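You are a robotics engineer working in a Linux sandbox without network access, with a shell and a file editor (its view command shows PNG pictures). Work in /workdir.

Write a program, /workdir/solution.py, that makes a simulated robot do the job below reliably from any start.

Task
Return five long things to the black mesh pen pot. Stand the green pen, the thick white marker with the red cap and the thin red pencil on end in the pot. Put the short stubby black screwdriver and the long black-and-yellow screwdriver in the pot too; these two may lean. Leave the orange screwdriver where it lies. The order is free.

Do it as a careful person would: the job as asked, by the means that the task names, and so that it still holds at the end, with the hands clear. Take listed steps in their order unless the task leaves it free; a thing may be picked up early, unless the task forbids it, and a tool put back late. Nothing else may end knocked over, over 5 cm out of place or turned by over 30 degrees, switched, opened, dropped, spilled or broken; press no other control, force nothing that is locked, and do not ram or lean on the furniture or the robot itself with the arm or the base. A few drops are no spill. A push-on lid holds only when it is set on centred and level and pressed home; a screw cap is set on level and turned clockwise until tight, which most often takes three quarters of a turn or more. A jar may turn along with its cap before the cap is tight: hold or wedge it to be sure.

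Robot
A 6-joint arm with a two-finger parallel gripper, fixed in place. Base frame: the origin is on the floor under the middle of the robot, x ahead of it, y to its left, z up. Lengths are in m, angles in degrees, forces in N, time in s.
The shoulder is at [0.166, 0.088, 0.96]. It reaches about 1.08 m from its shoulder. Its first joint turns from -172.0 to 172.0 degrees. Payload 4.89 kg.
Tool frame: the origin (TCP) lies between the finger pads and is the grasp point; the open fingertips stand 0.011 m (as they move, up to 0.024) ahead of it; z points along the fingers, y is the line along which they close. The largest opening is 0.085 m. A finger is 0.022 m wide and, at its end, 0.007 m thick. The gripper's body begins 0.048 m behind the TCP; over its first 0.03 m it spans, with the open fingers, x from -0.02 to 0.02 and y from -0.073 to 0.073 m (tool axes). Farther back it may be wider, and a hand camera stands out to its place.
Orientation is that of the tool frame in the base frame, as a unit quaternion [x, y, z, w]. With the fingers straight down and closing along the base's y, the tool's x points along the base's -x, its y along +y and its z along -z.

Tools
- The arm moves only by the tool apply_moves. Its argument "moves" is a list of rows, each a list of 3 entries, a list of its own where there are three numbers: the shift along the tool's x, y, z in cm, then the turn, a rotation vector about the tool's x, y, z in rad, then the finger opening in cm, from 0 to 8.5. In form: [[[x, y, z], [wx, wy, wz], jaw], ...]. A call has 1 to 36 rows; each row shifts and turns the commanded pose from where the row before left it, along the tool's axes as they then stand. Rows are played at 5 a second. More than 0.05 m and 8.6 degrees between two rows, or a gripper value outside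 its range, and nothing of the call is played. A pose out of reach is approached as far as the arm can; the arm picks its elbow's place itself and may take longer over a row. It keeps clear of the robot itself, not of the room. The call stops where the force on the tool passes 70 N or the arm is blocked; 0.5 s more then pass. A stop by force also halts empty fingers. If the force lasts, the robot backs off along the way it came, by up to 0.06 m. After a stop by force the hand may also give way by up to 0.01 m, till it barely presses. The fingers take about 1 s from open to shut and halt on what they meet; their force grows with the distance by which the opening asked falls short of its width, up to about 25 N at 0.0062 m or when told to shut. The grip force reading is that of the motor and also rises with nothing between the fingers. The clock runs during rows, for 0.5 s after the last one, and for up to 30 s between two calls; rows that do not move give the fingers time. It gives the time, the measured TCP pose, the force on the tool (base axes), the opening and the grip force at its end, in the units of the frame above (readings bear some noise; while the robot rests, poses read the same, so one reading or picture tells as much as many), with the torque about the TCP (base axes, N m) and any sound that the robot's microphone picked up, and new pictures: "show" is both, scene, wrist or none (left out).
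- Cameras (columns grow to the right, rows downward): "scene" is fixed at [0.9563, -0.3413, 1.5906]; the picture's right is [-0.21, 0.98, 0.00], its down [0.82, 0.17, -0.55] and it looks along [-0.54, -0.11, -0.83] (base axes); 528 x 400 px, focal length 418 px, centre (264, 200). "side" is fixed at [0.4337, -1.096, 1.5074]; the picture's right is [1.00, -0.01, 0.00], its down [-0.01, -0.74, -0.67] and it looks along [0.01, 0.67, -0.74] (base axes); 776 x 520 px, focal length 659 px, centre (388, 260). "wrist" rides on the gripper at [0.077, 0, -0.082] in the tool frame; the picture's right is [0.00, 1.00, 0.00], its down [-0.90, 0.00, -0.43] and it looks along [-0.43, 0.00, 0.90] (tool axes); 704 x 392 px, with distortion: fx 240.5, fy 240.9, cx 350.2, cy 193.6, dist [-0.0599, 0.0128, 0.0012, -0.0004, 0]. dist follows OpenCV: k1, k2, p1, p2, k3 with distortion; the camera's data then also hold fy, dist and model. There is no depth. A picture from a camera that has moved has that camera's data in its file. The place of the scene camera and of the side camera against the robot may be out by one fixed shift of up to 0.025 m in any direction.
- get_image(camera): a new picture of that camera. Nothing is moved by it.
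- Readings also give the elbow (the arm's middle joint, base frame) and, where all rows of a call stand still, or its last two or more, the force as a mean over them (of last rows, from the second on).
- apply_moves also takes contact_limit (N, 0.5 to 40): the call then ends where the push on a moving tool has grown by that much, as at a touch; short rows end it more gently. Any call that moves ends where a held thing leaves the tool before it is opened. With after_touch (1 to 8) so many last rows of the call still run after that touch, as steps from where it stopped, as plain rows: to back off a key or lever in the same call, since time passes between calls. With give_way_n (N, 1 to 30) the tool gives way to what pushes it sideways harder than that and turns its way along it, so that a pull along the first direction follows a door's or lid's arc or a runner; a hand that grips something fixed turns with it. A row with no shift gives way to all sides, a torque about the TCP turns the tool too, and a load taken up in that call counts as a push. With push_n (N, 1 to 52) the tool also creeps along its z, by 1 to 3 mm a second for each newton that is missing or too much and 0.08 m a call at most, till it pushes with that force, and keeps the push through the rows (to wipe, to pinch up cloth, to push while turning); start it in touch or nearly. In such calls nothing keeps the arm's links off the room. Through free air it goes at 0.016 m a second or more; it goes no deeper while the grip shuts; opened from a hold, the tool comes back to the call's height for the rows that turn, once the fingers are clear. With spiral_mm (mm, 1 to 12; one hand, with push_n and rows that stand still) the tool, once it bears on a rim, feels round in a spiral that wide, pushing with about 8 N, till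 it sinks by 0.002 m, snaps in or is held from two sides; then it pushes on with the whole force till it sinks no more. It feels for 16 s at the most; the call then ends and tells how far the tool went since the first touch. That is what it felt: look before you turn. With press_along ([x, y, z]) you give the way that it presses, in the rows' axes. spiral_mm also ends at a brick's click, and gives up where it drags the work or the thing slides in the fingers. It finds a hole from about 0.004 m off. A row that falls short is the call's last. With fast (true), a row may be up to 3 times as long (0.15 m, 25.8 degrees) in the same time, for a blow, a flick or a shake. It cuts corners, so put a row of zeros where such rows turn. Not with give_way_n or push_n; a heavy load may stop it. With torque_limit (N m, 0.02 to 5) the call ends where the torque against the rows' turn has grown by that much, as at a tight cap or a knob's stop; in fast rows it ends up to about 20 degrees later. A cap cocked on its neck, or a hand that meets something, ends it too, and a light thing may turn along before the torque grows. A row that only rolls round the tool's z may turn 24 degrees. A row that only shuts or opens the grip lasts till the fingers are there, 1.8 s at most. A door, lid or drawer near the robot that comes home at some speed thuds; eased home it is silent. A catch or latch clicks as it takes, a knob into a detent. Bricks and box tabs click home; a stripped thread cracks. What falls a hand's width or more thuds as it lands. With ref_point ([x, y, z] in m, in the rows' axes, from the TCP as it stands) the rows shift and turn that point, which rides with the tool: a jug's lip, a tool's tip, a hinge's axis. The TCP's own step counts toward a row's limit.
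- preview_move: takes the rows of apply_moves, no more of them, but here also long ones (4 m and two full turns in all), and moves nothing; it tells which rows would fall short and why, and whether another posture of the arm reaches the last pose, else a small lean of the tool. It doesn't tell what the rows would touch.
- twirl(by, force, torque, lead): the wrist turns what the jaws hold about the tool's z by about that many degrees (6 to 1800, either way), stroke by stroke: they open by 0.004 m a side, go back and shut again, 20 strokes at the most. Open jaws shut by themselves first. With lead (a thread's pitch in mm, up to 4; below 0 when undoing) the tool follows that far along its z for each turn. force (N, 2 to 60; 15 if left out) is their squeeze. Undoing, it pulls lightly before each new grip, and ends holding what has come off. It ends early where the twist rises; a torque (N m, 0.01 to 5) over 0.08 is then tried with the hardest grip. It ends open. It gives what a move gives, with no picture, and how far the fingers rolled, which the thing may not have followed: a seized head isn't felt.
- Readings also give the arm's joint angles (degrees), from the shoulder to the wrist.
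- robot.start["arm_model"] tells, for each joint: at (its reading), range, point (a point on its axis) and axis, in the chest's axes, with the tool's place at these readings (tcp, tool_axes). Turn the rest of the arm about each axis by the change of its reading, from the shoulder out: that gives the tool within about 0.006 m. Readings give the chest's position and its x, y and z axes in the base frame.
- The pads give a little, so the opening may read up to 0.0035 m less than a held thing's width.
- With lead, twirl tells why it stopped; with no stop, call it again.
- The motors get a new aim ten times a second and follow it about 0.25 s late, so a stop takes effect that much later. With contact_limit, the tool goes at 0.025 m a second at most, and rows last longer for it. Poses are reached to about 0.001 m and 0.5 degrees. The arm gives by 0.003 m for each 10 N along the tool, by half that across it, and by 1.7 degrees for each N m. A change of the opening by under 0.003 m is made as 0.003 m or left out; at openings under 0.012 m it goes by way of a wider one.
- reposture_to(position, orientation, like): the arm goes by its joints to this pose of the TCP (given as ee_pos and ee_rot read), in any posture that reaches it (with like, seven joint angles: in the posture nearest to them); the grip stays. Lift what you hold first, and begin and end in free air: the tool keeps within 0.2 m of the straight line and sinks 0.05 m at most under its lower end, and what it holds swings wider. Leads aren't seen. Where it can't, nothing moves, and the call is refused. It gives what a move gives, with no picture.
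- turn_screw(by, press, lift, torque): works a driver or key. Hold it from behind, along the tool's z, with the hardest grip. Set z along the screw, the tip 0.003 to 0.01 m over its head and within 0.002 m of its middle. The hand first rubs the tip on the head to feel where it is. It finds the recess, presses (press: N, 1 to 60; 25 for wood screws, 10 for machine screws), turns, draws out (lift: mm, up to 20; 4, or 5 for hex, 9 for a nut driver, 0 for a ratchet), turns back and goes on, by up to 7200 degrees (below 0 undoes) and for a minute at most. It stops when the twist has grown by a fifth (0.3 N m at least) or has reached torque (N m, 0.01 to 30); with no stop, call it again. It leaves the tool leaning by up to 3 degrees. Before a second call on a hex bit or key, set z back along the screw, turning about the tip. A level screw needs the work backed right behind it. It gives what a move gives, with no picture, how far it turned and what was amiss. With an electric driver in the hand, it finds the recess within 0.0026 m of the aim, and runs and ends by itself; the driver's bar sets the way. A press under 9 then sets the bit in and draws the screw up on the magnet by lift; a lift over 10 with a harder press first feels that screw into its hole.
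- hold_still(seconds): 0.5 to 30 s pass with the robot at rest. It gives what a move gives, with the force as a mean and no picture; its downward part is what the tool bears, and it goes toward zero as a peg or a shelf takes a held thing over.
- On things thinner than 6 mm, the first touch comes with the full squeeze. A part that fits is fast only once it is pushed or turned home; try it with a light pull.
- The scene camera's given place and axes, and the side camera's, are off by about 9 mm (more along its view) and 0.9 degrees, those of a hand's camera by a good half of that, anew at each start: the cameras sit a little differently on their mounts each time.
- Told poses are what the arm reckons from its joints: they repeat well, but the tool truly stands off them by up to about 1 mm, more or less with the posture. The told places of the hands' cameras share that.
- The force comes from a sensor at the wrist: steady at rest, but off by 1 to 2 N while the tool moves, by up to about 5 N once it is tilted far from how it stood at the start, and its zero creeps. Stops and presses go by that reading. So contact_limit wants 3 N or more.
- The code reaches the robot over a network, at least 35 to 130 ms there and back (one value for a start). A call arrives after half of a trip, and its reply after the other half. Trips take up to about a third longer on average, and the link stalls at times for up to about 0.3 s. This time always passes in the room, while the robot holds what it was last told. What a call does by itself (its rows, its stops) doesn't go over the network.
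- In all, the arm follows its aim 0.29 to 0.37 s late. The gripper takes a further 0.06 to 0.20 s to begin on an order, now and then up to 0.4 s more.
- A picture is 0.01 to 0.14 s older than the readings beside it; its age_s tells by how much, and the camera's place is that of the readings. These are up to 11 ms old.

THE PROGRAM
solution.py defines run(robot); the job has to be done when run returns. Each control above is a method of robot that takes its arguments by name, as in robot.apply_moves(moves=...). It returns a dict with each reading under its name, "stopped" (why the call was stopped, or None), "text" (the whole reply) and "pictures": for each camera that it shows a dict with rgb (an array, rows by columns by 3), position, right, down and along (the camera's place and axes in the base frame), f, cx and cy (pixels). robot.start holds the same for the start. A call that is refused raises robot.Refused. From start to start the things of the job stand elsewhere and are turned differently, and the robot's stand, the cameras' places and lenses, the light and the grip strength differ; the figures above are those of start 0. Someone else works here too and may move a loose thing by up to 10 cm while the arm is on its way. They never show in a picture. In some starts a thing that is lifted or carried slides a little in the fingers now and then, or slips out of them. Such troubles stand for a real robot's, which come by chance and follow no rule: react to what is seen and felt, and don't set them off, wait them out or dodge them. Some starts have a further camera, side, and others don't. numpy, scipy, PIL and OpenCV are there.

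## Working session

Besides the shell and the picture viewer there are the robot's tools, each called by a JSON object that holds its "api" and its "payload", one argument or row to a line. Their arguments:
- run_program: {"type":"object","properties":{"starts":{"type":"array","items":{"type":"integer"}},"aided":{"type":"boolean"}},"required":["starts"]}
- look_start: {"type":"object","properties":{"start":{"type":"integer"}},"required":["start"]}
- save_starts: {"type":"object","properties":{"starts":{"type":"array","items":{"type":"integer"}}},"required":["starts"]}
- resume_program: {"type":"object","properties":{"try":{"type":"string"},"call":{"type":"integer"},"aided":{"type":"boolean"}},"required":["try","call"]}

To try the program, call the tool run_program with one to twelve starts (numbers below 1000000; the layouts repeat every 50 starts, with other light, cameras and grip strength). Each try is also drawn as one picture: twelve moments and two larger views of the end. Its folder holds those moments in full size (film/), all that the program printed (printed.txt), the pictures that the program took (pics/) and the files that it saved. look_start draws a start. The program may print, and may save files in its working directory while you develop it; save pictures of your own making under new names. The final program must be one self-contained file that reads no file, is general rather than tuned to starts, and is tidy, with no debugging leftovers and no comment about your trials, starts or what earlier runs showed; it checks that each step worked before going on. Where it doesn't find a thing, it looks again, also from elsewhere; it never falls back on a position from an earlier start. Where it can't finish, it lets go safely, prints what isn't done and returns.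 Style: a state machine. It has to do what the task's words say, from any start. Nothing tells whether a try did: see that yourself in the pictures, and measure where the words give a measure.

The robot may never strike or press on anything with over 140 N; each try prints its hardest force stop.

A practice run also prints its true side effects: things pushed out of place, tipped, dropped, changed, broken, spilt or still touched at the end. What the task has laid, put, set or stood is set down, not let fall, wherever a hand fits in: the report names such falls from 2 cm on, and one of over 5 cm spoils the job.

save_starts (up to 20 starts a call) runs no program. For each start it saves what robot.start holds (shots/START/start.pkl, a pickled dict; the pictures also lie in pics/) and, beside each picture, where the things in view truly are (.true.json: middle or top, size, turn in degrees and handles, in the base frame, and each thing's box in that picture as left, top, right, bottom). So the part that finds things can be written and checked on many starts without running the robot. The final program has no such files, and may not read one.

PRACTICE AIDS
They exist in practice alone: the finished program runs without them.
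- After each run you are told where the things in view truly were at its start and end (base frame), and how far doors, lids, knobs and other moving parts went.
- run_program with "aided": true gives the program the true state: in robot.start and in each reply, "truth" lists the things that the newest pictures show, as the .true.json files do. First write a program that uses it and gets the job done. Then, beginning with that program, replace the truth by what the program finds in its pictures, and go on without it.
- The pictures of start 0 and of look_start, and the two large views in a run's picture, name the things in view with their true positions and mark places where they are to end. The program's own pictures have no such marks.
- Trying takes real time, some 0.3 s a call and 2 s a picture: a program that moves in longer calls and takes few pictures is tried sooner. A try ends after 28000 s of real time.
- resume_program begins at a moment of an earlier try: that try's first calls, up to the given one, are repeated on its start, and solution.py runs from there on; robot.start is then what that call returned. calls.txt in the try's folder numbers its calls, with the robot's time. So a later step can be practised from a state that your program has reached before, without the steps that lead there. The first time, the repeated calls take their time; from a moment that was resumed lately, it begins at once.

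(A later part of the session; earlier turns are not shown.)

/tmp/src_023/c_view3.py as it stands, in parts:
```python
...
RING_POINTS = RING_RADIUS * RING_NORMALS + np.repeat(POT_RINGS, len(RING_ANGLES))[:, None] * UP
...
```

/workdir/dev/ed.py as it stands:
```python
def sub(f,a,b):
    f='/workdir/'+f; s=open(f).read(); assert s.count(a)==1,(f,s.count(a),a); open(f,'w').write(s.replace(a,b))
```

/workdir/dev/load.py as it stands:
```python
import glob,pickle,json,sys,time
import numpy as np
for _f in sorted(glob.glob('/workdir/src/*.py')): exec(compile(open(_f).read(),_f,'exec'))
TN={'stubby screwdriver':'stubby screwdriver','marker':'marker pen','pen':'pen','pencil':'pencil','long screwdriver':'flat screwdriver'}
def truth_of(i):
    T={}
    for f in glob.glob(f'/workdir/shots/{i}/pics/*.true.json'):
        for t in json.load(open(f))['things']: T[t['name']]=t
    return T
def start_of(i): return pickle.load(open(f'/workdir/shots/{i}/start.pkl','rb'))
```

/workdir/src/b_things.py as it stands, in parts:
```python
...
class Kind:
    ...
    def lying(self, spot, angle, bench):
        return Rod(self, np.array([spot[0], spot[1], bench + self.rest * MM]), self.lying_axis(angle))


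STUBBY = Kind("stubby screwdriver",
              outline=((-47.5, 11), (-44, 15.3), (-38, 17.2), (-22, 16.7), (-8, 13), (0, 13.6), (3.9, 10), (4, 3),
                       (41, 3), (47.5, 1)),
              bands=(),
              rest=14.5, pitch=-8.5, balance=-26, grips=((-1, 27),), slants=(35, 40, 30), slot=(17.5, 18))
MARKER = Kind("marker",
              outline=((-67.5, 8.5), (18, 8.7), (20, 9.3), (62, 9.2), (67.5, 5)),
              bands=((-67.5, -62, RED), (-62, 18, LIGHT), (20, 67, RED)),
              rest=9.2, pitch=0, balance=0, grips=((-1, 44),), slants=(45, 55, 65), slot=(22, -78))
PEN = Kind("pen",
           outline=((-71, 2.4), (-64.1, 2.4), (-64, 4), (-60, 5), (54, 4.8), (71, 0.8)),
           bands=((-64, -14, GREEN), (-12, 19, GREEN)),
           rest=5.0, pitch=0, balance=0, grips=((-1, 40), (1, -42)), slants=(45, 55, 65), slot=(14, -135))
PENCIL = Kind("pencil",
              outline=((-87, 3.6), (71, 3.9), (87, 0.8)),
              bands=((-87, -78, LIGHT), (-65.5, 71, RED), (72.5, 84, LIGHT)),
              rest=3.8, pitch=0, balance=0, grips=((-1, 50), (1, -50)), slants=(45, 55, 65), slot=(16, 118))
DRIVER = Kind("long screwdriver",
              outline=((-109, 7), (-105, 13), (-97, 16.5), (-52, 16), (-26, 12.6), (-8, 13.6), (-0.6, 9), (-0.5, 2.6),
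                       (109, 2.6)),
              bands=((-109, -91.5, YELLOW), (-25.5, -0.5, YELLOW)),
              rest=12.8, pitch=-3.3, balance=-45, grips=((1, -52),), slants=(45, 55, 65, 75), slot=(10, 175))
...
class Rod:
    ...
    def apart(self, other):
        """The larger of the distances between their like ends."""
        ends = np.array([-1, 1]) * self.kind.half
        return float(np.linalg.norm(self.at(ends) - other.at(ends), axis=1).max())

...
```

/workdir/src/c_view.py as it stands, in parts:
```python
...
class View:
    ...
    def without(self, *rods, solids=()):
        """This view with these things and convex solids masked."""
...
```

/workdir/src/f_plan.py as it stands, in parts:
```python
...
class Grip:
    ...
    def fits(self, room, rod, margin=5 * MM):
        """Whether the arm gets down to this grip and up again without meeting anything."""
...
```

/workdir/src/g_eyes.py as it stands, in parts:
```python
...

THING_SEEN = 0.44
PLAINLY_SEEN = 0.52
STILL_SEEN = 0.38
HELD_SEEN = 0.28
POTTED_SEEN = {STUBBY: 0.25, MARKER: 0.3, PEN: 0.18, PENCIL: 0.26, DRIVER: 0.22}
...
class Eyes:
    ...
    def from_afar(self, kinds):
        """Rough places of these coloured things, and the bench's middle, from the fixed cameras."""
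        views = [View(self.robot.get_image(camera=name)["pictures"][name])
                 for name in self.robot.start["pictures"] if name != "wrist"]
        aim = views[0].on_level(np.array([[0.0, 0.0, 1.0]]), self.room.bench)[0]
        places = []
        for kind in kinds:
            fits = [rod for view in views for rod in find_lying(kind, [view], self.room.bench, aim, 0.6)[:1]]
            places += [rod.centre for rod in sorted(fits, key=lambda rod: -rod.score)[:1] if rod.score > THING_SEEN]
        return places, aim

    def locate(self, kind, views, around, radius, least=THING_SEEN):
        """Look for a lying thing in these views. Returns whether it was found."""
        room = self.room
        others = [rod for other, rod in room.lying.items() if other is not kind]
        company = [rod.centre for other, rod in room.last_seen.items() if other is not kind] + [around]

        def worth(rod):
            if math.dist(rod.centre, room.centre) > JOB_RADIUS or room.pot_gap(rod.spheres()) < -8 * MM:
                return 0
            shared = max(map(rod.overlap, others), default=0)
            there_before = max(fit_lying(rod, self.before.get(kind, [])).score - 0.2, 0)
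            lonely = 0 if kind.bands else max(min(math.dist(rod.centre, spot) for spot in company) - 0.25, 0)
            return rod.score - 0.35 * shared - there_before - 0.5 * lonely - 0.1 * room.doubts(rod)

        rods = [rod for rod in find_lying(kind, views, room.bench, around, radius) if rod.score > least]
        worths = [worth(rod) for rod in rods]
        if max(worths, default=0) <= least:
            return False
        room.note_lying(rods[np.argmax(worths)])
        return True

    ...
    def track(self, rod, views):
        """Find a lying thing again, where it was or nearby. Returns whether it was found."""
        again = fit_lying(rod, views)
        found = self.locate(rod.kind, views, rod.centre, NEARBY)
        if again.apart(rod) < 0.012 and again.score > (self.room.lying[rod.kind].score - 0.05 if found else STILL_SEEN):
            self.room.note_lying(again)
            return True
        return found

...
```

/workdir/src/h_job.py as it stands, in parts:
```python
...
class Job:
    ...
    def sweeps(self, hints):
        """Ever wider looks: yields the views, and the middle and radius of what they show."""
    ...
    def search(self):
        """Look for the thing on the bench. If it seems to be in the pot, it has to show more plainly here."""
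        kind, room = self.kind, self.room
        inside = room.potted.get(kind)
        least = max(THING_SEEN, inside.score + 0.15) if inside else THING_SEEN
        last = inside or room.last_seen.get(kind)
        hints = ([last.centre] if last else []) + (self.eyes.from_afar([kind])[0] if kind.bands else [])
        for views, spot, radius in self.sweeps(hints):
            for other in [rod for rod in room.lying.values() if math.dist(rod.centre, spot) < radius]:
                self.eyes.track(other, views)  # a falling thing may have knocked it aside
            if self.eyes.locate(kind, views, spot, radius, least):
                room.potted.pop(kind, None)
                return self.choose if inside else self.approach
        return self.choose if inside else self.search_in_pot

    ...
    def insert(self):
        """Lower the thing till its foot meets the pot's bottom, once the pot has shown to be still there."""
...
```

```bash
cd /workdir && cat dev/ed.py dev/brief.py && python3 - <<'E'
import sys; sys.path.insert(0,'dev')
from ed import sub
sub('src/g_eyes.py','''THING_SEEN = 0.44
PLAINLY_SEEN = 0.52
STILL_SEEN = 0.38
''','''THING_SEEN = {STUBBY: 0.44, MARKER: 0.44, PEN: 0.4, PENCIL: 0.44, DRIVER: 0.4}
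PLAINLY_SEEN = 0.52
BENEFIT = 0.06  # a thing may show that much worse where it has been seen before
''')
sub('src/g_eyes.py','''            places += [rod.centre for rod in sorted(fits, key=lambda rod: -rod.score)[:1] if rod.score > THING_SEEN]
''','''            fits.sort(key=lambda rod: -rod.score)
            places += [rod.centre for rod in fits[:1] if rod.score > max(THING_SEEN.values())]
''')
sub('src/g_eyes.py','''    def locate(self, kind, views, around, radius, least=THING_SEEN):
        """Look for a lying thing in these views. Returns whether it was found."""
        room = self.room
''','''    def past_pot(self, views):
        """These views with the pot and what is in it masked."""
        return [view.without(*self.room.potted.values(), solids=[self.room.pot + RING_POINTS]) for view in views]

    def locate(self, kind, views, around, radius, least=0):
        """Look for a lying thing in these views. Returns whether it was found."""
        room, least = self.room, max(least, THING_SEEN[kind])
''')
sub('src/g_eyes.py','''        if again.apart(rod) < 0.012 and again.score > (self.room.lying[rod.kind].score - 0.05 if found else STILL_SEEN):
''','''        rival = self.room.lying[rod.kind].score if found else THING_SEEN[rod.kind]
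        if again.apart(rod) < 0.012 and again.score > rival - BENEFIT:
''')
sub('src/h_job.py','''        least = max(THING_SEEN, inside.score + 0.15) if inside else THING_SEEN
''','')
sub('src/h_job.py','''        for views, spot, radius in self.sweeps(hints):
            for other''','''        for views, spot, radius in self.sweeps(hints):
            views = self.eyes.past_pot(views)
            for other''')
sub('src/h_job.py','''self.eyes.locate(kind, views, spot, radius, least):''','''self.eyes.locate(kind, views, spot, radius, inside.score + 0.15 if inside else 0):''')
E
grep -n "THING_SEEN\|STILL_SEEN" src/*.py; sh dev/mk.sh; python3 dev/lint.py
```

```text
def sub(f,a,b):
    f='/workdir/'+f; s=open(f).read(); assert s.count(a)==1,(f,s.count(a),a); open(f,'w').write(s.replace(a,b))
import sys,re,glob
for run in sys.argv[1:]:
  for f in sorted(glob.glob(f'/workdir/runs/{run}*/trace.txt')):
    L=open(f).read().split('\n'); print('==',f.split('/')[-2],L[-2][:11])
    for i,l in enumerate(L):
        if re.search('TROUBLE| NO |SOUND|Traceback|Error|-> (carry|put_back|choose|search_pot)',l) and not l[11:].startswith('take'+' '*5+'gap'):
            if 'insert   -> carry' in l: print(L[i-1][:110] if 'touch' in L[i-1] else '',end='\n' if 'touch' in L[i-1] else '')
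            print(re.sub(r"Trouble\(|; the commanded pose is now the measured one|stopped in ",'',l)[:125])
src/g_eyes.py:3:THING_SEEN = {STUBBY: 0.44, MARKER: 0.44, PEN: 0.4, PENCIL: 0.44, DRIVER: 0.4}
src/g_eyes.py:66:            places += [rod.centre for rod in fits[:1] if rod.score > max(THING_SEEN.values())]
src/g_eyes.py:75:        room, least = self.room, max(least, THING_SEEN[kind])
src/g_eyes.py:102:        rival = self.room.lying[rod.kind].score if found else THING_SEEN[rod.kind]
unused ['__init__']
1755 lines
```

{"api": "run_program", "payload": {
  "starts": [74,82,84,85,86,87,88,89],
  "aided": true
}}

```text
start 74: the program ran to its end; ended at 348 s after 171 calls; force stops 0; side effects: none; picture: runs/027_start74/film.png
truly, at the start (base frame, m): pen middle [0.837, -0.518, 0.755], turned 19.0 degrees; pen pot middle [0.403, -0.824, 0.799], turned 2.0 degrees; marker pen middle [0.663, -0.586, 0.759], turned 103.0 degrees; pencil middle [0.534, -0.46, 0.754], turned -173.0 degrees; stubby screwdriver middle [0.506, -0.385, 0.766], turned 42.0 degrees; flat screwdriver middle [0.282, -0.653, 0.765], turned -87.0 degrees; parts scale tare button middle [0.085, -0.684, 0.769], slid to -0.0 (shut 0.0, open 0.002); parts scale middle [0.14, -0.77, 0.759], turned 180.0 degrees; nut middle [-0.048, -0.698, 0.768], turned -180.0 degrees; steel parts dish middle [-0.07, -0.71, 0.771], turned 180.0 degrees
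truly, at the end (base frame, m): pen middle [0.383, -0.81, 0.825], turned -40.0 degrees; pen pot middle [0.406, -0.826, 0.799], turned 2.0 degrees; marker pen middle [0.385, -0.836, 0.821], turned -71.0 degrees; pencil middle [0.425, -0.802, 0.839], turned 57.0 degrees; stubby screwdriver middle [0.413, -0.84, 0.801], turned 124.0 degrees; flat screwdriver middle [0.394, -0.789, 0.853], turned -67.0 degrees; cross screwdriver middle [0.338, -0.985, 0.765], turned -94.0 degrees; pliers middle [0.201, -0.952, 0.758], turned 168.0 degrees; parts scale middle [0.14, -0.77, 0.759], turned 180.0 degrees; red power slider middle [0.45, -1.04, 0.783], slid to 0.011 (shut 0.0, open 0.011); parts scale tare button middle [0.085, -0.684, 0.769], slid to -0.0 (shut 0.0, open 0.002); insulating tape middle [0.265, -1.065, 0.759], turned 180.0 degrees; white data plug at the switch middle [0.515, -0.976, 0.765], turned -180.0 degrees; empty tape core middle [0.2, -1.05, 0.759], turned 180.0 degrees; bolt middle [0.333, -1.201, 1.008], turned 175.0 degrees; orange rescue stick middle [0.577, -0.872, 0.754], turned -105.0 degrees
truly, parts that move: parts scale tare button slides from 0 (shut) to 2 (open) mm: -0 at the start, -0 to -0 on the way, -0 at the end; left arrow key slides from 0 (shut) to 2 (open) mm: -0 at the start, -0 to -0 on the way, -0 at the end; right Ctrl key slides from 0 (shut) to 2 (open) mm: -0 at the start, -0 to -0 on the way, -0 at the end; Alt Gr key slides from 0 (shut) to 2 (open) mm: -0 at the start, -0 to -0 on the way, -0 at the end; right Shift key slides from 0 (shut) to 2 (open) mm: -0 at the start, -0 to -0 on the way, -0 at the end; Slash key slides from 0 (shut) to 2 (open) mm: -0 at the start, -0 to -0 on the way, -0 at the end; full stop key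 slides from 0 (shut) to 2 (open) mm: -0 at the start, -0 to -0 on the way, -0 at the end; Comma key slides from 0 (shut) to 2 (open) mm: -0 at the start, -0 to -0 on the way, -0 at the end

start 82: the program ran to its end; ended at 550 s after 277 calls; force stops 0; side effects: none; picture: runs/027_start82/film.png
truly, at the start (base frame, m): pen middle [0.774, -0.543, 0.755], turned -7.0 degrees; pen pot middle [0.252, -0.787, 0.799], turned 42.0 degrees; marker pen middle [0.654, -0.428, 0.759], turned 146.0 degrees; pencil middle [0.383, -0.512, 0.754], turned -31.0 degrees; stubby screwdriver middle [0.374, -0.681, 0.766], turned -102.0 degrees; flat screwdriver middle [0.253, -0.61, 0.765], turned 97.0 degrees; parts scale tare button middle [0.035, -0.684, 0.769], slid to -0.0 (shut 0.0, open 0.002); nut middle [-0.098, -0.698, 0.768], turned 180.0 degrees; nut middle [-0.142, -0.694, 0.768], turned -130.0 degrees; steel parts dish middle [-0.12, -0.71, 0.771], turned 180.0 degrees; nut middle [-0.124, -0.73, 0.768], turned -155.0 degrees; parts scale middle [0.09, -0.77, 0.759], turned 180.0 degrees; sponge middle [-0.135, -0.85, 0.766]
truly, at the end (base frame, m): pen middle [0.241, -0.767, 0.824], turned 129.0 degrees; pen pot middle [0.253, -0.789, 0.799], turned 42.0 degrees; marker pen middle [0.233, -0.795, 0.821], turned -79.0 degrees; pencil middle [0.281, -0.776, 0.84], turned 24.0 degrees; stubby screwdriver middle [0.26, -0.803, 0.801], turned 133.0 degrees; flat screwdriver middle [0.27, -0.762, 0.861], turned -101.0 degrees; parts scale middle [0.09, -0.77, 0.759], turned 180.0 degrees; parts scale tare button middle [0.035, -0.684, 0.769], slid to -0.0 (shut 0.0, open 0.002); pliers middle [0.15, -0.952, 0.758], turned 168.0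 degrees; cross screwdriver middle [0.288, -0.985, 0.765], turned -94.0 degrees; nut middle [-0.098, -0.698, 0.768], turned 180.0 degrees; nut middle [-0.124, -0.73, 0.768], turned -155.0 degrees; steel parts dish middle [-0.12, -0.71, 0.771], turned 180.0 degrees; empty tape core middle [0.15, -1.05, 0.759], turned 180.0 degrees; nut middle [-0.142, -0.694, 0.768], turned -130.0 degrees; sponge middle [-0.135, -0.85, 0.766]
truly, parts that move: parts scale tare button slides from 0 (shut) to 2 (open) mm: -0 at the start, -0 to -0 on the way, -0 at the end; right Ctrl key slides from 0 (shut) to 2 (open) mm: -0 at the start, -0 to -0 on the way, -0 at the end; Alt Gr key slides from 0 (shut) to 2 (open) mm: -0 at the start, -0 to -0 on the way, -0 at the end; Slash key slides from 0 (shut) to 2 (open) mm: -0 at the start, -0 to -0 on the way, -0 at the end; full stop key slides from 0 (shut) to 2 (open) mm: -0 at the start, -0 to -0 on the way, -0 at the end; right Shift key slides from 0 (shut) to 2 (open) mm: -0 at the start, -0 to -0 on the way, -0 at the end; Semicolon key slides from 0 (shut) to 2 (open) mm: -0 at the start, -0 to -0 on the way, -0 at the end; Quote key slides from 0 (shut) to 2 (open) mm: -0 at the start, -0 to -0 on the way, -0 at the end
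take: stopped in row 5: the held thing left the tool; the commanded pose is now the measured one
carry: stopped in row 14: the held thing left the tool; the commanded pose is now the measured one
take: stopped in row 5: the held thing left the tool; the commanded pose is now the measured one
take: stopped in row 8: the held thing left the tool; the commanded pose is now the measured one

start 84: the program ran to its end; ended at 464 s after 233 calls; force stops 0; side effects: none; picture: runs/027_start84/film.png
truly, at the start (base frame, m): pen middle [0.679, -0.39, 0.755], turned -55.0 degrees; pen pot middle [0.418, -0.716, 0.799], turned -159.0 degrees; marker pen middle [0.488, -0.416, 0.759], turned 166.0 degrees; pencil middle [0.483, -0.489, 0.754], turned -19.0 degrees; stubby screwdriver middle [0.256, -0.555, 0.766], turned 44.0 degrees; flat screwdriver middle [0.3, -0.635, 0.765], turned -180.0 degrees
truly, at the end (base frame, m): pen middle [0.395, -0.7, 0.824], turned 128.0 degrees; pen pot middle [0.418, -0.717, 0.799], turned -159.0 degrees; marker pen middle [0.396, -0.727, 0.821], turned -67.0 degrees; pencil middle [0.438, -0.693, 0.839], turned 53.0 degrees; stubby screwdriver middle [0.427, -0.73, 0.801], turned 126.0 degrees; flat screwdriver middle [0.406, -0.679, 0.851], turned -80.0 degrees; parts scale middle [0.14, -0.77, 0.759], turned 180.0 degrees; parts scale tare button middle [0.085, -0.684, 0.769], slid to -0.0 (shut 0.0, open 0.002); cross screwdriver middle [0.338, -0.985, 0.765], turned -94.0 degrees; pliers middle [0.201, -0.952, 0.758], turned 168.0 degrees; blue backup stick middle [0.587, -0.825, 0.754], turned -70.0 degrees; orange rescue stick middle [0.577, -0.872, 0.754], turned -105.0 degrees; white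 data plug at the switch middle [0.515, -0.976, 0.765], turned -180.0 degrees; memory card middle [0.648, -0.728, 0.751], turned -140.0 degrees; red power slider middle [0.45, -1.04, 0.783], slid to 0.011 (shut 0.0, open 0.011); memory card middle [0.654, -0.778, 0.751], turned 162.0 degrees
truly, parts that move: right arrow key slides from 0 (shut) to 2 (open) mm: -0 at the start, -0 to -0 on the way, -0 at the end; down arrow key slides from 0 (shut) to 2 (open) mm: -0 at the start, -0 to -0 on the way, -0 at the end; left arrow key slides from 0 (shut) to 2 (open) mm: -0 at the start, -0 to -0 on the way, -0 at the end; up arrow key slides from 0 (shut) to 2 (open) mm: -0 at the start, -0 to -0 on the way, -0 at the end; right Ctrl key slides from 0 (shut) to 2 (open) mm: -0 at the start, -0 to -0 on the way, -0 at the end; parts scale tare button slides from 0 (shut) to 2 (open) mm: -0 at the start, -0 to -0 on the way, -0 at the end; red power slider slides from 0 (shut) to 11 (open) mm: 11 at the start, 11 to 11 on the way, 11 at the end
carry: stopped in row 28: the held thing left the tool; the commanded pose is now the measured one

start 85: the program ran to its end; ended at 320 s after 165 calls; force stops 0; side effects: none; picture: runs/027_start85/film.png
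truly, at the start (base frame, m): pen middle [0.457, -0.387, 0.755], turned 29.0 degrees; pen pot middle [0.276, -0.687, 0.799], turned 99.0 degrees; marker pen middle [0.624, -0.356, 0.759], turned -32.0 degrees; pencil middle [0.522, -0.675, 0.754], turned 121.0 degrees; stubby screwdriver middle [0.318, -0.427, 0.766], turned -5.0 degrees; flat screwdriver middle [0.25, -0.585, 0.765], turned -180.0 degrees; parts scale tare button middle [0.035, -0.634, 0.769], slid to -0.0 (shut 0.0, open 0.002); nut middle [-0.098, -0.648, 0.768], turned -180.0 degrees
truly, at the end (base frame, m): pen middle [0.259, -0.67, 0.823], turned 118.0 degrees; pen pot middle [0.278, -0.689, 0.799], turned 99.0 degrees; marker pen middle [0.259, -0.699, 0.821], turned -76.0 degrees; pencil middle [0.302, -0.668, 0.839], turned 52.0 degrees; stubby screwdriver middle [0.285, -0.703, 0.801], turned 117.0 degrees; flat screwdriver middle [0.272, -0.65, 0.852], turned -80.0 degrees; parts scale middle [0.09, -0.72, 0.759], turned 180.0 degrees; parts scale tare button middle [0.035, -0.634, 0.769], slid to -0.0 (shut 0.0, open 0.002); pliers middle [0.151, -0.902, 0.758], turned 168.0 degrees; nut middle [-0.098, -0.648, 0.768], turned -180.0 degrees; cross screwdriver middle [0.288, -0.935, 0.765], turned -94.0 degrees; steel parts dish middle [-0.12, -0.66, 0.771], turned 180.0 degrees; nut middle [-0.124, -0.68, 0.768], turned -155.0 degrees; nut middle [-0.142, -0.644, 0.768], turned -130.0 degrees
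truly, parts that move: parts scale tare button slides from 0 (shut) to 2 (open) mm: -0 at the start, -0 to -0 on the way, -0 at the end; right arrow key slides from 0 (shut) to 2 (open) mm: -0 at the start, -0 to -0 on the way, -0 at the end; down arrow key slides from 0 (shut) to 2 (open) mm: -0 at the start, -0 to -0 on the way, -0 at the end; left arrow key slides from 0 (shut) to 2 (open) mm: -0 at the start, -0 to -0 on the way, -0 at the end; up arrow key slides from 0 (shut) to 2 (open) mm: -0 at the start, -0 to -0 on the way, -0 at the end; right Shift key slides from 0 (shut) to 2 (open) mm: -0 at the start, -0 to -0 on the way, -0 at the end; red power slider slides from 0 (shut) to 11 (open) mm: 11 at the start, 11 to 11 on the way, 11 at the end; top pedestal drawer slides from 0 (shut) to 455 (open) mm: 0 at the start, 0 to 0 on the way, 0 at the end

start 86: the program ran to its end; ended at 1046 s after 478 calls; force stops 0; side effects: none; picture: runs/027_start86/film.png
truly, at the start (base frame, m): pen middle [0.684, -0.451, 0.755], turned 59.0 degrees; pen pot middle [0.486, -0.717, 0.799], turned -37.0 degrees; marker pen middle [0.774, -0.401, 0.759], turned -79.0 degrees; pencil middle [0.538, -0.428, 0.754], turned -56.0 degrees; stubby screwdriver middle [0.37, -0.478, 0.766], turned -129.0 degrees; flat screwdriver middle [0.3, -0.585, 0.765], turned -180.0 degrees
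truly, at the end (base frame, m): pen middle [0.459, -0.708, 0.824], turned 167.0 degrees; pen pot middle [0.486, -0.717, 0.799], turned -36.0 degrees; marker pen middle [0.469, -0.73, 0.822], turned -148.0 degrees; pencil middle [0.505, -0.692, 0.839], turned 44.0 degrees; stubby screwdriver middle [0.393, -0.545, 0.764], turned -166.0 degrees; flat screwdriver middle [0.471, -0.682, 0.847], turned -77.0 degrees; blue backup stick middle [0.587, -0.775, 0.754], turned -70.0 degrees; cross screwdriver middle [0.338, -0.935, 0.765], turned -94.0 degrees; orange rescue stick middle [0.577, -0.822, 0.754], turned -105.0 degrees; white data plug at the switch middle [0.515, -0.926, 0.765], turned -180.0 degrees; parts scale middle [0.14, -0.72, 0.759], turned 180.0 degrees; red power slider middle [0.45, -0.99, 0.783], slid to 0.011 (shut 0.0, open 0.011); pliers middle [0.201, -0.902, 0.758], turned 168.0 degrees; memory card middle [0.648, -0.678, 0.751], turned -140.0 degrees; memory card middle [0.654, -0.728, 0.751], turned 162.0 degrees; network switch middle [0.5, -0.973, 0.765], turned -180.0 degrees
truly, parts that move: down arrow key slides from 0 (shut) to 2 (open) mm: -0 at the start, -0 to -0 on the way, -0 at the end; right arrow key slides from 0 (shut) to 2 (open) mm: -0 at the start, -0 to -0 on the way, -0 at the end; up arrow key slides from 0 (shut) to 2 (open) mm: -0 at the start, -0 to -0 on the way, -0 at the end; right Shift key slides from 0 (shut) to 2 (open) mm: -0 at the start, -0 to -0 on the way, -0 at the end; Enter key slides from 0 (shut) to 2 (open) mm: -0 at the start, -0 to -0 on the way, -0 at the end; Backslash key slides from 0 (shut) to 2 (open) mm: -0 at the start, -0 to -0 on the way, -0 at the end; left arrow key slides from 0 (shut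) to 2 (open) mm: -0 at the start, -0 to -0 on the way, -0 at the end; right Ctrl key slides from 0 (shut) to 2 (open) mm: -0 at the start, -0 to -0 on the way, -0 at the end
take: stopped in row 5: the held thing left the tool; the commanded pose is now the measured one
take: stopped in row 5: the held thing left the tool; the commanded pose is now the measured one
approach: the stubby screwdriver is not where it was seen
approach: the stubby screwdriver is not where it was seen
The stubby screwdriver is nowhere to be seen.
approach: the stubby screwdriver is not where it was seen
approach: the stubby screwdriver is not where it was seen
The stubby screwdriver is nowhere to be seen.
approach: the stubby screwdriver is not where it was seen
approach: the stubby screwdriver is not where it was seen
The stubby screwdriver is nowhere to be seen.
approach: the stubby screwdriver is not where it was seen
approach: the stubby screwdriver is not where it was seen
approach: the stubby screwdriver is not where it was seen
The stubby screwdriver is nowhere to be seen.
Not done: the stubby screwdriver is not in the pot.

start 87: the program ran to its end; ended at 328 s after 165 calls; force stops 0; side effects: none; picture: runs/027_start87/film.png
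truly, at the start (base frame, m): pen middle [0.711, -0.41, 0.755], turned -54.0 degrees; pen pot middle [0.354, -0.718, 0.799], turned -76.0 degrees; marker pen middle [0.584, -0.431, 0.759], turned -69.0 degrees; pencil middle [0.256, -0.496, 0.754], turned -39.0 degrees; stubby screwdriver middle [0.515, -0.42, 0.766], turned -91.0 degrees; flat screwdriver middle [0.348, -0.62, 0.765], turned 179.0 degrees; parts scale tare button middle [0.035, -0.684, 0.769], slid to -0.0 (shut 0.0, open 0.002)
truly, at the end (base frame, m): pen middle [0.335, -0.698, 0.824], turned -65.0 degrees; pen pot middle [0.354, -0.719, 0.799], turned -76.0 degrees; marker pen middle [0.335, -0.725, 0.821], turned -71.0 degrees; pencil middle [0.376, -0.695, 0.839], turned 57.0 degrees; stubby screwdriver middle [0.363, -0.732, 0.801], turned 120.0 degrees; flat screwdriver middle [0.353, -0.68, 0.858], turned -103.0 degrees; parts scale middle [0.09, -0.77, 0.759], turned 180.0 degrees; parts scale tare button middle [0.035, -0.684, 0.769], slid to -0.0 (shut 0.0, open 0.002); pliers middle [0.151, -0.952, 0.758], turned 168.0 degrees; cross screwdriver middle [0.288, -0.985, 0.765], turned -94.0 degrees; blue backup stick middle [0.537, -0.825, 0.754], turned -70.0 degrees; orange rescue stick middle [0.527, -0.872, 0.754], turned -105.0 degrees; white data plug at the switch middle [0.465, -0.976, 0.765], turned -180.0 degrees; red power slider middle [0.4, -1.04, 0.783], slid to 0.011 (shut 0.0, open 0.011); memory card middle [0.598, -0.728, 0.751], turned -140.0 degrees
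truly, parts that move: parts scale tare button slides from 0 (shut) to 2 (open) mm: -0 at the start, -0 to -0 on the way, -0 at the end; right Ctrl key slides from 0 (shut) to 2 (open) mm: -0 at the start, -0 to -0 on the way, -0 at the end; Alt Gr key slides from 0 (shut) to 2 (open) mm: -0 at the start, -0 to -0 on the way, -0 at the end; right Shift key slides from 0 (shut) to 2 (open) mm: -0 at the start, -0 to -0 on the way, -0 at the end; Slash key slides from 0 (shut) to 2 (open) mm: -0 at the start, -0 to -0 on the way, -0 at the end; full stop key slides from 0 (shut) to 2 (open) mm: -0 at the start, -0 to -0 on the way, -0 at the end; Comma key slides from 0 (shut) to 2 (open) mm: -0 at the start, -0 to -0 on the way, -0 at the end; space bar slides from 0 (shut) to 2 (open) mm: -0 at the start, -0 to -0 on the way, -0 at the end

start 88: the program ran to its end; ended at 474 s after 233 calls; force stops 0; side effects: none; picture: runs/027_start88/film.png
truly, at the start (base frame, m): pen middle [0.944, -0.413, 0.755], turned 97.0 degrees; pen pot middle [0.555, -0.728, 0.799], turned -10.0 degrees; marker pen middle [0.614, -0.607, 0.759], turned 50.0 degrees; pencil middle [0.516, -0.545, 0.754], turned -106.0 degrees; stubby screwdriver middle [0.352, -0.812, 0.766], turned 37.0 degrees; flat screwdriver middle [0.341, -0.599, 0.765], turned 91.0 degrees
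truly, at the end (base frame, m): pen middle [0.535, -0.712, 0.824], turned 140.0 degrees; pen pot middle [0.557, -0.729, 0.799], turned -10.0 degrees; marker pen middle [0.54, -0.741, 0.821], turned -59.0 degrees; pencil middle [0.58, -0.709, 0.839], turned -137.0 degrees; stubby screwdriver middle [0.569, -0.739, 0.801], turned 131.0 degrees; flat screwdriver middle [0.551, -0.698, 0.859], turned -80.0 degrees; blue backup stick middle [0.637, -0.825, 0.754], turned -70.0 degrees; orange rescue stick middle [0.627, -0.872, 0.754], turned -105.0 degrees; memory card middle [0.698, -0.728, 0.751], turned -140.0 degrees; cross screwdriver middle [0.388, -0.985, 0.765], turned -94.0 degrees; memory card middle [0.704, -0.778, 0.751], turned 162.0 degrees; white data plug at the switch middle [0.565, -0.976, 0.765], turned 180.0 degrees; spare drive middle [0.7, -0.838, 0.751], turned -156.0 degrees; parts scale middle [0.19, -0.77, 0.759], turned -180.0 degrees; red power slider middle [0.5, -1.04, 0.783], slid to 0.011 (shut 0.0, open 0.011); brass spacer middle [0.693, -0.897, 0.753], turned -75.0 degrees
truly, parts that move: left arrow key slides from 0 (shut) to 2 (open) mm: -0 at the start, -0 to -0 on the way, -0 at the end; Alt Gr key slides from 0 (shut) to 2 (open) mm: -0 at the start, -0 to -0 on the way, -0 at the end; down arrow key slides from 0 (shut) to 2 (open) mm: -0 at the start, -0 to -0 on the way, -0 at the end; right Ctrl key slides from 0 (shut) to 2 (open) mm: -0 at the start, -0 to -0 on the way, -0 at the end; space bar slides from 0 (shut) to 2 (open) mm: -0 at the start, -0 to -0 on the way, -0 at the end; Comma key slides from 0 (shut) to 2 (open) mm: -0 at the start, -0 to -0 on the way, -0 at the end; full stop key slides from 0 (shut) to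 2 (open) mm: -0 at the start, -0 to -0 on the way, -0 at the end; right arrow key slides from 0 (shut) to 2 (open) mm: -0 at the start, -0 to -0 on the way, -0 at the end
carry: stopped in row 3: the held thing left the tool; the commanded pose is now the measured one
release: the arm fell short of where it was sent

start 89: the program ran to its end; ended at 361 s after 183 calls; force stops 0; side effects: none; picture: runs/027_start89/film.png
truly, at the start (base frame, m): pen middle [0.639, -0.352, 0.755], turned 39.0 degrees; pen pot middle [0.326, -0.74, 0.799], turned 63.0 degrees; marker pen middle [0.484, -0.341, 0.759], turned 86.0 degrees; pencil middle [0.519, -0.475, 0.754], turned 33.0 degrees; stubby screwdriver middle [0.282, -0.456, 0.766], turned 105.0 degrees; flat screwdriver middle [0.3, -0.585, 0.765], turned -180.0 degrees
truly, at the end (base frame, m): pen middle [0.317, -0.719, 0.823], turned 114.0 degrees; pen pot middle [0.328, -0.742, 0.799], turned 62.0 degrees; marker pen middle [0.309, -0.747, 0.821], turned -74.0 degrees; pencil middle [0.355, -0.724, 0.84], turned 24.0 degrees; stubby screwdriver middle [0.337, -0.754, 0.801], turned 117.0 degrees; flat screwdriver middle [0.337, -0.704, 0.858], turned -110.0 degrees; parts scale middle [0.14, -0.72, 0.759], turned 180.0 degrees; parts scale tare button middle [0.085, -0.634, 0.769], slid to -0.0 (shut 0.0, open 0.002); pliers middle [0.201, -0.902, 0.758], turned 168.0 degrees; cross screwdriver middle [0.338, -0.935, 0.765], turned -94.0 degrees; empty tape core middle [0.2, -1.0, 0.759], turned 180.0 degrees; nut middle [-0.048, -0.648, 0.768], turned -180.0 degrees; insulating tape middle [0.265, -1.015, 0.759], turned 180.0 degrees; nut middle [-0.074, -0.68, 0.768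], turned -155.0 degrees; steel parts dish middle [-0.07, -0.66, 0.771], turned 180.0 degrees; sponge middle [-0.085, -0.8, 0.766]
truly, parts that move: space bar slides from 0 (shut) to 2 (open) mm: -0 at the start, -0 to -0 on the way, -0 at the end; right arrow key slides from 0 (shut) to 2 (open) mm: -0 at the start, -0 to -0 on the way, -0 at the end; down arrow key slides from 0 (shut) to 2 (open) mm: -0 at the start, -0 to -0 on the way, -0 at the end; up arrow key slides from 0 (shut) to 2 (open) mm: -0 at the start, -0 to -0 on the way, -0 at the end; left arrow key slides from 0 (shut) to 2 (open) mm: -0 at the start, -0 to -0 on the way, -0 at the end; right Ctrl key slides from 0 (shut) to 2 (open) mm: -0 at the start, -0 to -0 on the way, -0 at the end; Alt Gr key slides from 0 (shut) to 2 (open) mm: -0 at the start, -0 to -0 on the way, -0 at the end; parts scale tare button slides from 0 (shut) to 2 (open) mm: -0 at the start, -0 to -0 on the way, -0 at the end
```

```bash
cd /workdir && grep -v "locate_pot ok\|verify\|slot r\|-> release\|held 0\|pot_strayed" runs/027_start86/trace.txt | cut -c1-150 | head -90; cat dev/t_show.py dev/t_pics.py
```

```text
  20    37 survey   locate drvr 0.70 [ 0.301 -0.583] err -1 -2 -2 yaw -1
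  20    37 survey   locate pncl 0.82 [ 0.538 -0.428] err 0 -0 -0 yaw -0
  20    37 survey   locate pen 0.70 [ 0.683 -0.449] err 2 2 0 yaw -0
  20    37 survey   locate mark 0.87 [ 0.775 -0.401] err -0 1 0 yaw 0
  20    37 survey   locate stub 0.76 [ 0.368 -0.48 ] err 3 -0 -1 yaw -3
  20    37 survey   bench 0.7502 mount [ -1.8   3.7   9.1 -10.9  -8.3  -7.7]
  22    58 approach locate stub 0.84 [ 0.367 -0.48 ] err 4 -1 -1 yaw -1
  25    64 approach locate stub 0.89 [ 0.368 -0.479] err 2 -0 -1 yaw -1
  26    66 approach stub end -1 slant 40 potting 1 -> take
  28    71 take       touch dz -1.5 F [2.5, 1.5, -0.2]
  31    74 take     TROUBLE stub Trouble('stopped in row 5: the held thing left the tool; the commanded pose is now the measured one') gap 0.0 at [ 0.
  37    82 search   locate drvr 0.72 [ 0.3   -0.583] err -0 -2 -2 yaw -0
  37    82 search   locate pncl 0.88 [ 0.538 -0.428] err 0 -0 -0 yaw -1
  37    82 search   locate stub 0.78 [ 0.371 -0.479] err 0 1 -1 yaw -5
  39    90 approach locate stub 0.84 [ 0.367 -0.481] err 4 -1 -1 yaw -1
  42    96 approach locate stub 0.86 [ 0.367 -0.481] err 4 -1 -1 yaw -2
  43    97 approach stub end -1 slant 35 potting 1 -> take
  45   102 take       touch dz -1.5 F [2.7, 0.6, -0.3]
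  48   106 take     TROUBLE stub Trouble('stopped in row 5: the held thing left the tool; the commanded pose is now the measured one') gap 0.0 at [ 0.
  54   114 search   locate drvr 0.70 [ 0.301 -0.583] err -0 -2 -2 yaw -1
  54   114 search   locate pncl 0.88 [ 0.538 -0.428] err 0 -0 -0 yaw -0
  54   114 search   locate stub 0.60 [ 0.392 -0.547] err 1 2 1 yaw 6
  56   119 approach locate stub 0.61 [ 0.392 -0.55 ] err 2 5 1 yaw 3
  59   125 approach locate stub NO [0.34, 0.32, 0.29]
  59   125 approach TROUBLE stub Trouble('the stubby screwdriver is not where it was seen') gap 52.7 at [ 0.417 -0.544  0.814]
  64   136 search   locate drvr 0.68 [ 0.301 -0.583] err -1 -2 -2 yaw -1
  64   136 search   locate pncl 0.89 [ 0.538 -0.428] err -0 0 -0 yaw -0
  64   136 search   locate stub 0.57 [ 0.394 -0.548] err -1 3 1 yaw 4
  66   142 approach locate stub 0.62 [ 0.392 -0.55 ] err 2 4 1 yaw 3
  69   148 approach locate stub NO [0.32, 0.32, 0.29]
  69   148 approach TROUBLE stub Trouble('the stubby screwdriver is not where it was seen') gap 52.7 at [ 0.416 -0.543  0.814]
  74   159 search   locate drvr 0.66 [ 0.301 -0.583] err -1 -2 -2 yaw -0
  74   159 search   locate pncl 0.88 [ 0.538 -0.428] err -0 0 -0 yaw -1
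  74   159 search   locate stub NO [0.61, 0.57, 0.4]
  88   190 search   locate drvr 0.72 [ 0.3   -0.583] err -0 -2 -2 yaw -1
  88   190 search   locate pncl 0.76 [ 0.537 -0.428] err -0 -1 -0 yaw -0
  88   190 search   locate pen 0.71 [ 0.683 -0.448] err 2 3 0 yaw 0
  88   190 search   locate mark 0.86 [ 0.774 -0.4  ] err -1 0 0 yaw 0
  88   190 search   locate stub NO [0.56, 0.38, 0.37]
 106   233 search   locate drvr 0.70 [ 0.301 -0.584] err -1 -1 -2 yaw -1
 106   233 search   locate pncl 0.73 [ 0.538 -0.428] err -0 0 -0 yaw -0
 106   233 search   locate pen 0.73 [ 0.683 -0.448] err 2 3 0 yaw -0
 106   233 search   locate mark 0.87 [ 0.774 -0.401] err -0 0 0 yaw -0
 106   233 search   locate stub NO [0.48, 0.43, 0.43]
 114   256 approach locate mark 0.84 [ 0.773 -0.401] err 0 -1 0 yaw 0
 117   261 approach locate mark 0.85 [ 0.773 -0.402] err 1 -1 0 yaw 0
 118   262 approach mark end 1 slant 90 potting 0 -> take
 120   267 take       touch dz -2.7 F [-0.1, -0.5, 0.4]
 123   271 take     slant 90 place 0 gap 16.4
 126   280 lay        touch z 24 F [0.4, -0.7, 0.0]
 134   293 search   locate drvr 0.68 [ 0.301 -0.583] err -1 -2 -2 yaw -1
 134   293 search   locate pncl 0.89 [ 0.538 -0.428] err 0 0 -0 yaw -1
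 134   293 search   locate mark 0.84 [ 0.624 -0.371] err 2 1 0 yaw -1
 134   293 search   locate stub 0.61 [ 0.393 -0.547] err 0 2 1 yaw 6
 136   298 approach locate stub 0.61 [ 0.397 -0.548] err -3 4 0 yaw 2
 139   304 approach locate stub NO [0.34, 0.33, 0.32]
 139   304 approach TROUBLE stub Trouble('the stubby screwdriver is not where it was seen') gap 52.4 at [ 0.422 -0.542  0.815]
 144   315 search   locate drvr 0.66 [ 0.301 -0.584] err -1 -2 -2 yaw -1
 144   315 search   locate pncl 0.87 [ 0.538 -0.428] err -0 0 -0 yaw -1
 144   315 search   locate mark 0.82 [ 0.623 -0.371] err 2 1 0 yaw -1
 144   315 search   locate stub 0.59 [ 0.392 -0.548] err 1 2 1 yaw 6
 146   321 approach locate stub 0.62 [ 0.392 -0.55 ] err 2 4 1 yaw 3
 149   327 approach locate stub NO [0.34, 0.34, 0.3]
 149   327 approach TROUBLE stub Trouble('the stubby screwdriver is not where it was seen') gap 52.4 at [ 0.416 -0.544  0.814]
 154   338 search   locate drvr 0.67 [ 0.3   -0.583] err 0 -2 -2 yaw -1
 154   338 search   locate pncl 0.89 [ 0.538 -0.428] err -0 0 -0 yaw -1
 154   338 search   locate mark 0.84 [ 0.624 -0.371] err 1 1 0 yaw -1
 154   338 search   locate stub NO [0.6, 0.6, 0.35]
 168   370 search   locate drvr 0.70 [ 0.301 -0.583] err -1 -2 -2 yaw -1
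 168   370 search   locate pncl 0.76 [ 0.537 -0.428] err -1 -1 -0 yaw -0
 168   370 search   locate pen 0.71 [ 0.683 -0.448] err 2 3 0 yaw 0
 168   370 search   locate mark 0.84 [ 0.624 -0.371] err 1 1 0 yaw -0
 168   370 search   locate stub NO [0.56, 0.36, 0.36]
 186   413 search   locate drvr 0.70 [ 0.3   -0.583] err -0 -2 -2 yaw -1
 186   413 search   locate pncl 0.73 [ 0.538 -0.428] err 0 -0 -0 yaw -0
 186   413 search   locate pen 0.72 [ 0.682 -0.448] err 2 3 0 yaw -0
 186   413 search   locate mark 0.85 [ 0.623 -0.37 ] err 2 -0 0 yaw -0
 186   413 search   locate stub NO [0.48, 0.45, 0.44]
 194   442 approach locate mark 0.82 [ 0.624 -0.372] err 1 2 0 yaw 0
 197   447 approach locate mark 0.82 [ 0.625 -0.307] err 1 -2 0 yaw -1
 197   447 approach mark end -1 slant 45 potting 1 -> recover
 200   450 approach locate mark 0.81 [ 0.624 -0.308] err 2 -1 0 yaw 0
 203   455 approach locate mark 0.85 [ 0.624 -0.308] err 2 -1 0 yaw 1
 204   456 approach mark end -1 slant 45 potting 1 -> take
 206   462 take       touch dz -2.4 F [2.9, 2.8, -0.4]
 209   466 take     slant 45 place 44 gap 20.5
 216   483 insert     touch foot [-18. -14.   3.] F [2.1, 3.0, -0.2]
 231   508 search   locate drvr 0.70 [ 0.301 -0.584] err -1 -1 -2 yaw -1
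 231   508 search   locate pncl 0.89 [ 0.538 -0.428] err 0 0 -0 yaw -1
 231   508 search   locate stub 0.58 [ 0.394 -0.549] err 0 4 1 yaw 3
exec(open('/workdir/dev/util.py').read())
D=load_log(sys.argv[1]); lo,hi=int(sys.argv[2]),int(sys.argv[3]); ims=[]
for l in D['log']:
    if lo<=l['n']<=hi:
        v=view_of(l,D); c=v.project(l['pot']+0.11*UP); x,y=int(np.clip(c[0]-110,0,484)),int(np.clip(c[1]-120,0,172))
        ims.append(label(cv2.resize(np.clip(v.rgb[y:y+220,x:x+220,::-1]*1.3,0,255).astype(np.uint8),(330,330),interpolation=cv2.INTER_CUBIC),l['n']))
sheet(ims[:6],3)
exec(open('/workdir/dev/util.py').read())
ims=[]
for a in sys.argv[1:]:
    run,ns=a.split(':'); D=load_log(run)
    for n in map(int,ns.split(',')):
        l=min(D['log'],key=lambda l:abs(l['n']-n)); v=view_of(l,D)
        ims.append(label(cv2.resize(np.clip(v.rgb[:,:,::-1]*1.2,0,255).astype(np.uint8),(598,333),interpolation=cv2.INTER_AREA),'%s %d'%(run[-2:],l['n'])))
        print(run,l['n'],{k[:6]:(np.round(t['centre'],3).tolist(),t.get('yaw')) for k,t in l['truth'].items() if k in('stubby screwdriver','flat screwdriver')})
sheet(ims,2)
```

```bash
cd /workdir && python3 dev/t_pics.py 027_start86:54,56,59,106; cat dev/util.py
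```

```text
027_start86 54 {'stubby': ([0.393, -0.545, 0.764], -169.0), 'flat s': ([0.3, -0.585, 0.765], 180.0)}
027_start86 56 {'stubby': ([0.393, -0.545, 0.764], -169.0), 'flat s': ([0.3, -0.585, 0.765], 180.0)}
027_start86 59 {'stubby': ([0.393, -0.545, 0.764], -169.0), 'flat s': ([0.3, -0.585, 0.765], 180.0)}
027_start86 106 {'stubby': ([0.393, -0.545, 0.764], -169.0), 'flat s': ([0.3, -0.585, 0.765], 180.0)}
exec(open('/workdir/dev/load.py').read())
def load_log(run):
    D=pickle.load(open(f'/workdir/runs/{run}/log.pkl','rb')); return D
def view_of(l,D):
    rgb=cv2.imdecode(l['jpg'],1)[:,:,::-1]
    v=View(dict(l['pic'],rgb=rgb),Pose(l['p'],l['R']),l['gap']).mount(D['mount']); v.rgb=rgb; return v
KN={k.name:k for k in KINDS}
def true_rod(kind,t,bench):
    return kind.lying(t['centre'],t['yaw']*DEG,bench)
def outline(v,rod):
    pl=np.linspace(-rod.kind.half,rod.kind.half,96); side=unit(np.cross(rod.axis,v.camera.p-rod.centre))
    r=rod.kind.radius(pl)[:,None]
    return v.project(np.vstack([rod.at(pl)+r*side,(rod.at(pl)-r*side)[::-1]]))
def crop(v,rods,size=260,pad=1.25,gain=1.0,cols=((0,255,0),(0,0,255),(255,128,0))):
    os_=[outline(v,r) for r in rods]; a=np.vstack(os_); c=(a.min(0)+a.max(0))/2; h=max((a.max(0)-a.min(0)).max()/2*pad,20)
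    s=size/(2*h); M=np.array([[s,0,size/2-s*c[0]],[0,s,size/2-s*c[1]]],float)
    im=cv2.warpAffine(np.ascontiguousarray(v.rgb[:,:,::-1]),M,(size,size),flags=cv2.INTER_CUBIC)
    im=np.clip(im*float(gain),0,255).astype(np.uint8)
    for o,col in zip(os_,cols):
        if col is not None: cv2.polylines(im,[((o*s+M[:,2])*16).astype(np.int32)],True,col,1,cv2.LINE_AA,4)
    return im
def sheet(ims,n,path='/workdir/dev/a.png'):
    ims=list(ims)
    while len(ims)%n: ims.append(ims[0]*0)
    cv2.imwrite(path,np.vstack([np.hstack(ims[i:i+n]) for i in range(0,len(ims),n)]))
def label(im,t,y=14): cv2.putText(im,str(t),(3,y),0,0.45,(0,255,255),1); return im
def strip(v,rod,L=0.11,W=0.018,res=0.2*MM,gain=1.3):
    s,w=np.meshgrid(np.arange(-L,L,res),np.arange(-W,W,res)); side=unit(np.cross(rod.axis,v.camera.p-rod.centre))
    px=v.project(rod.at(s)+w[...,None]*side)
    im=cv2.remap(np.ascontiguousarray(v.rgb[:,:,::-1]),px,None,cv2.INTER_CUBIC); im=np.clip(im*float(gain),0,255).astype(np.uint8)
    for x in range(-100,101,10): cv2.line(im,(int((x*MM+L)/res),0),(int((x*MM+L)/res),8 if x%50 else 16),(0,255,255),1)
    return im
def all_logs(pats=('012','013')):
    for p in pats:
        for f in sorted(glob.glob(f'/workdir/runs/{p}*/log.pkl')): yield f.split('/')[-2],pickle.load(open(f,'rb'))
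```

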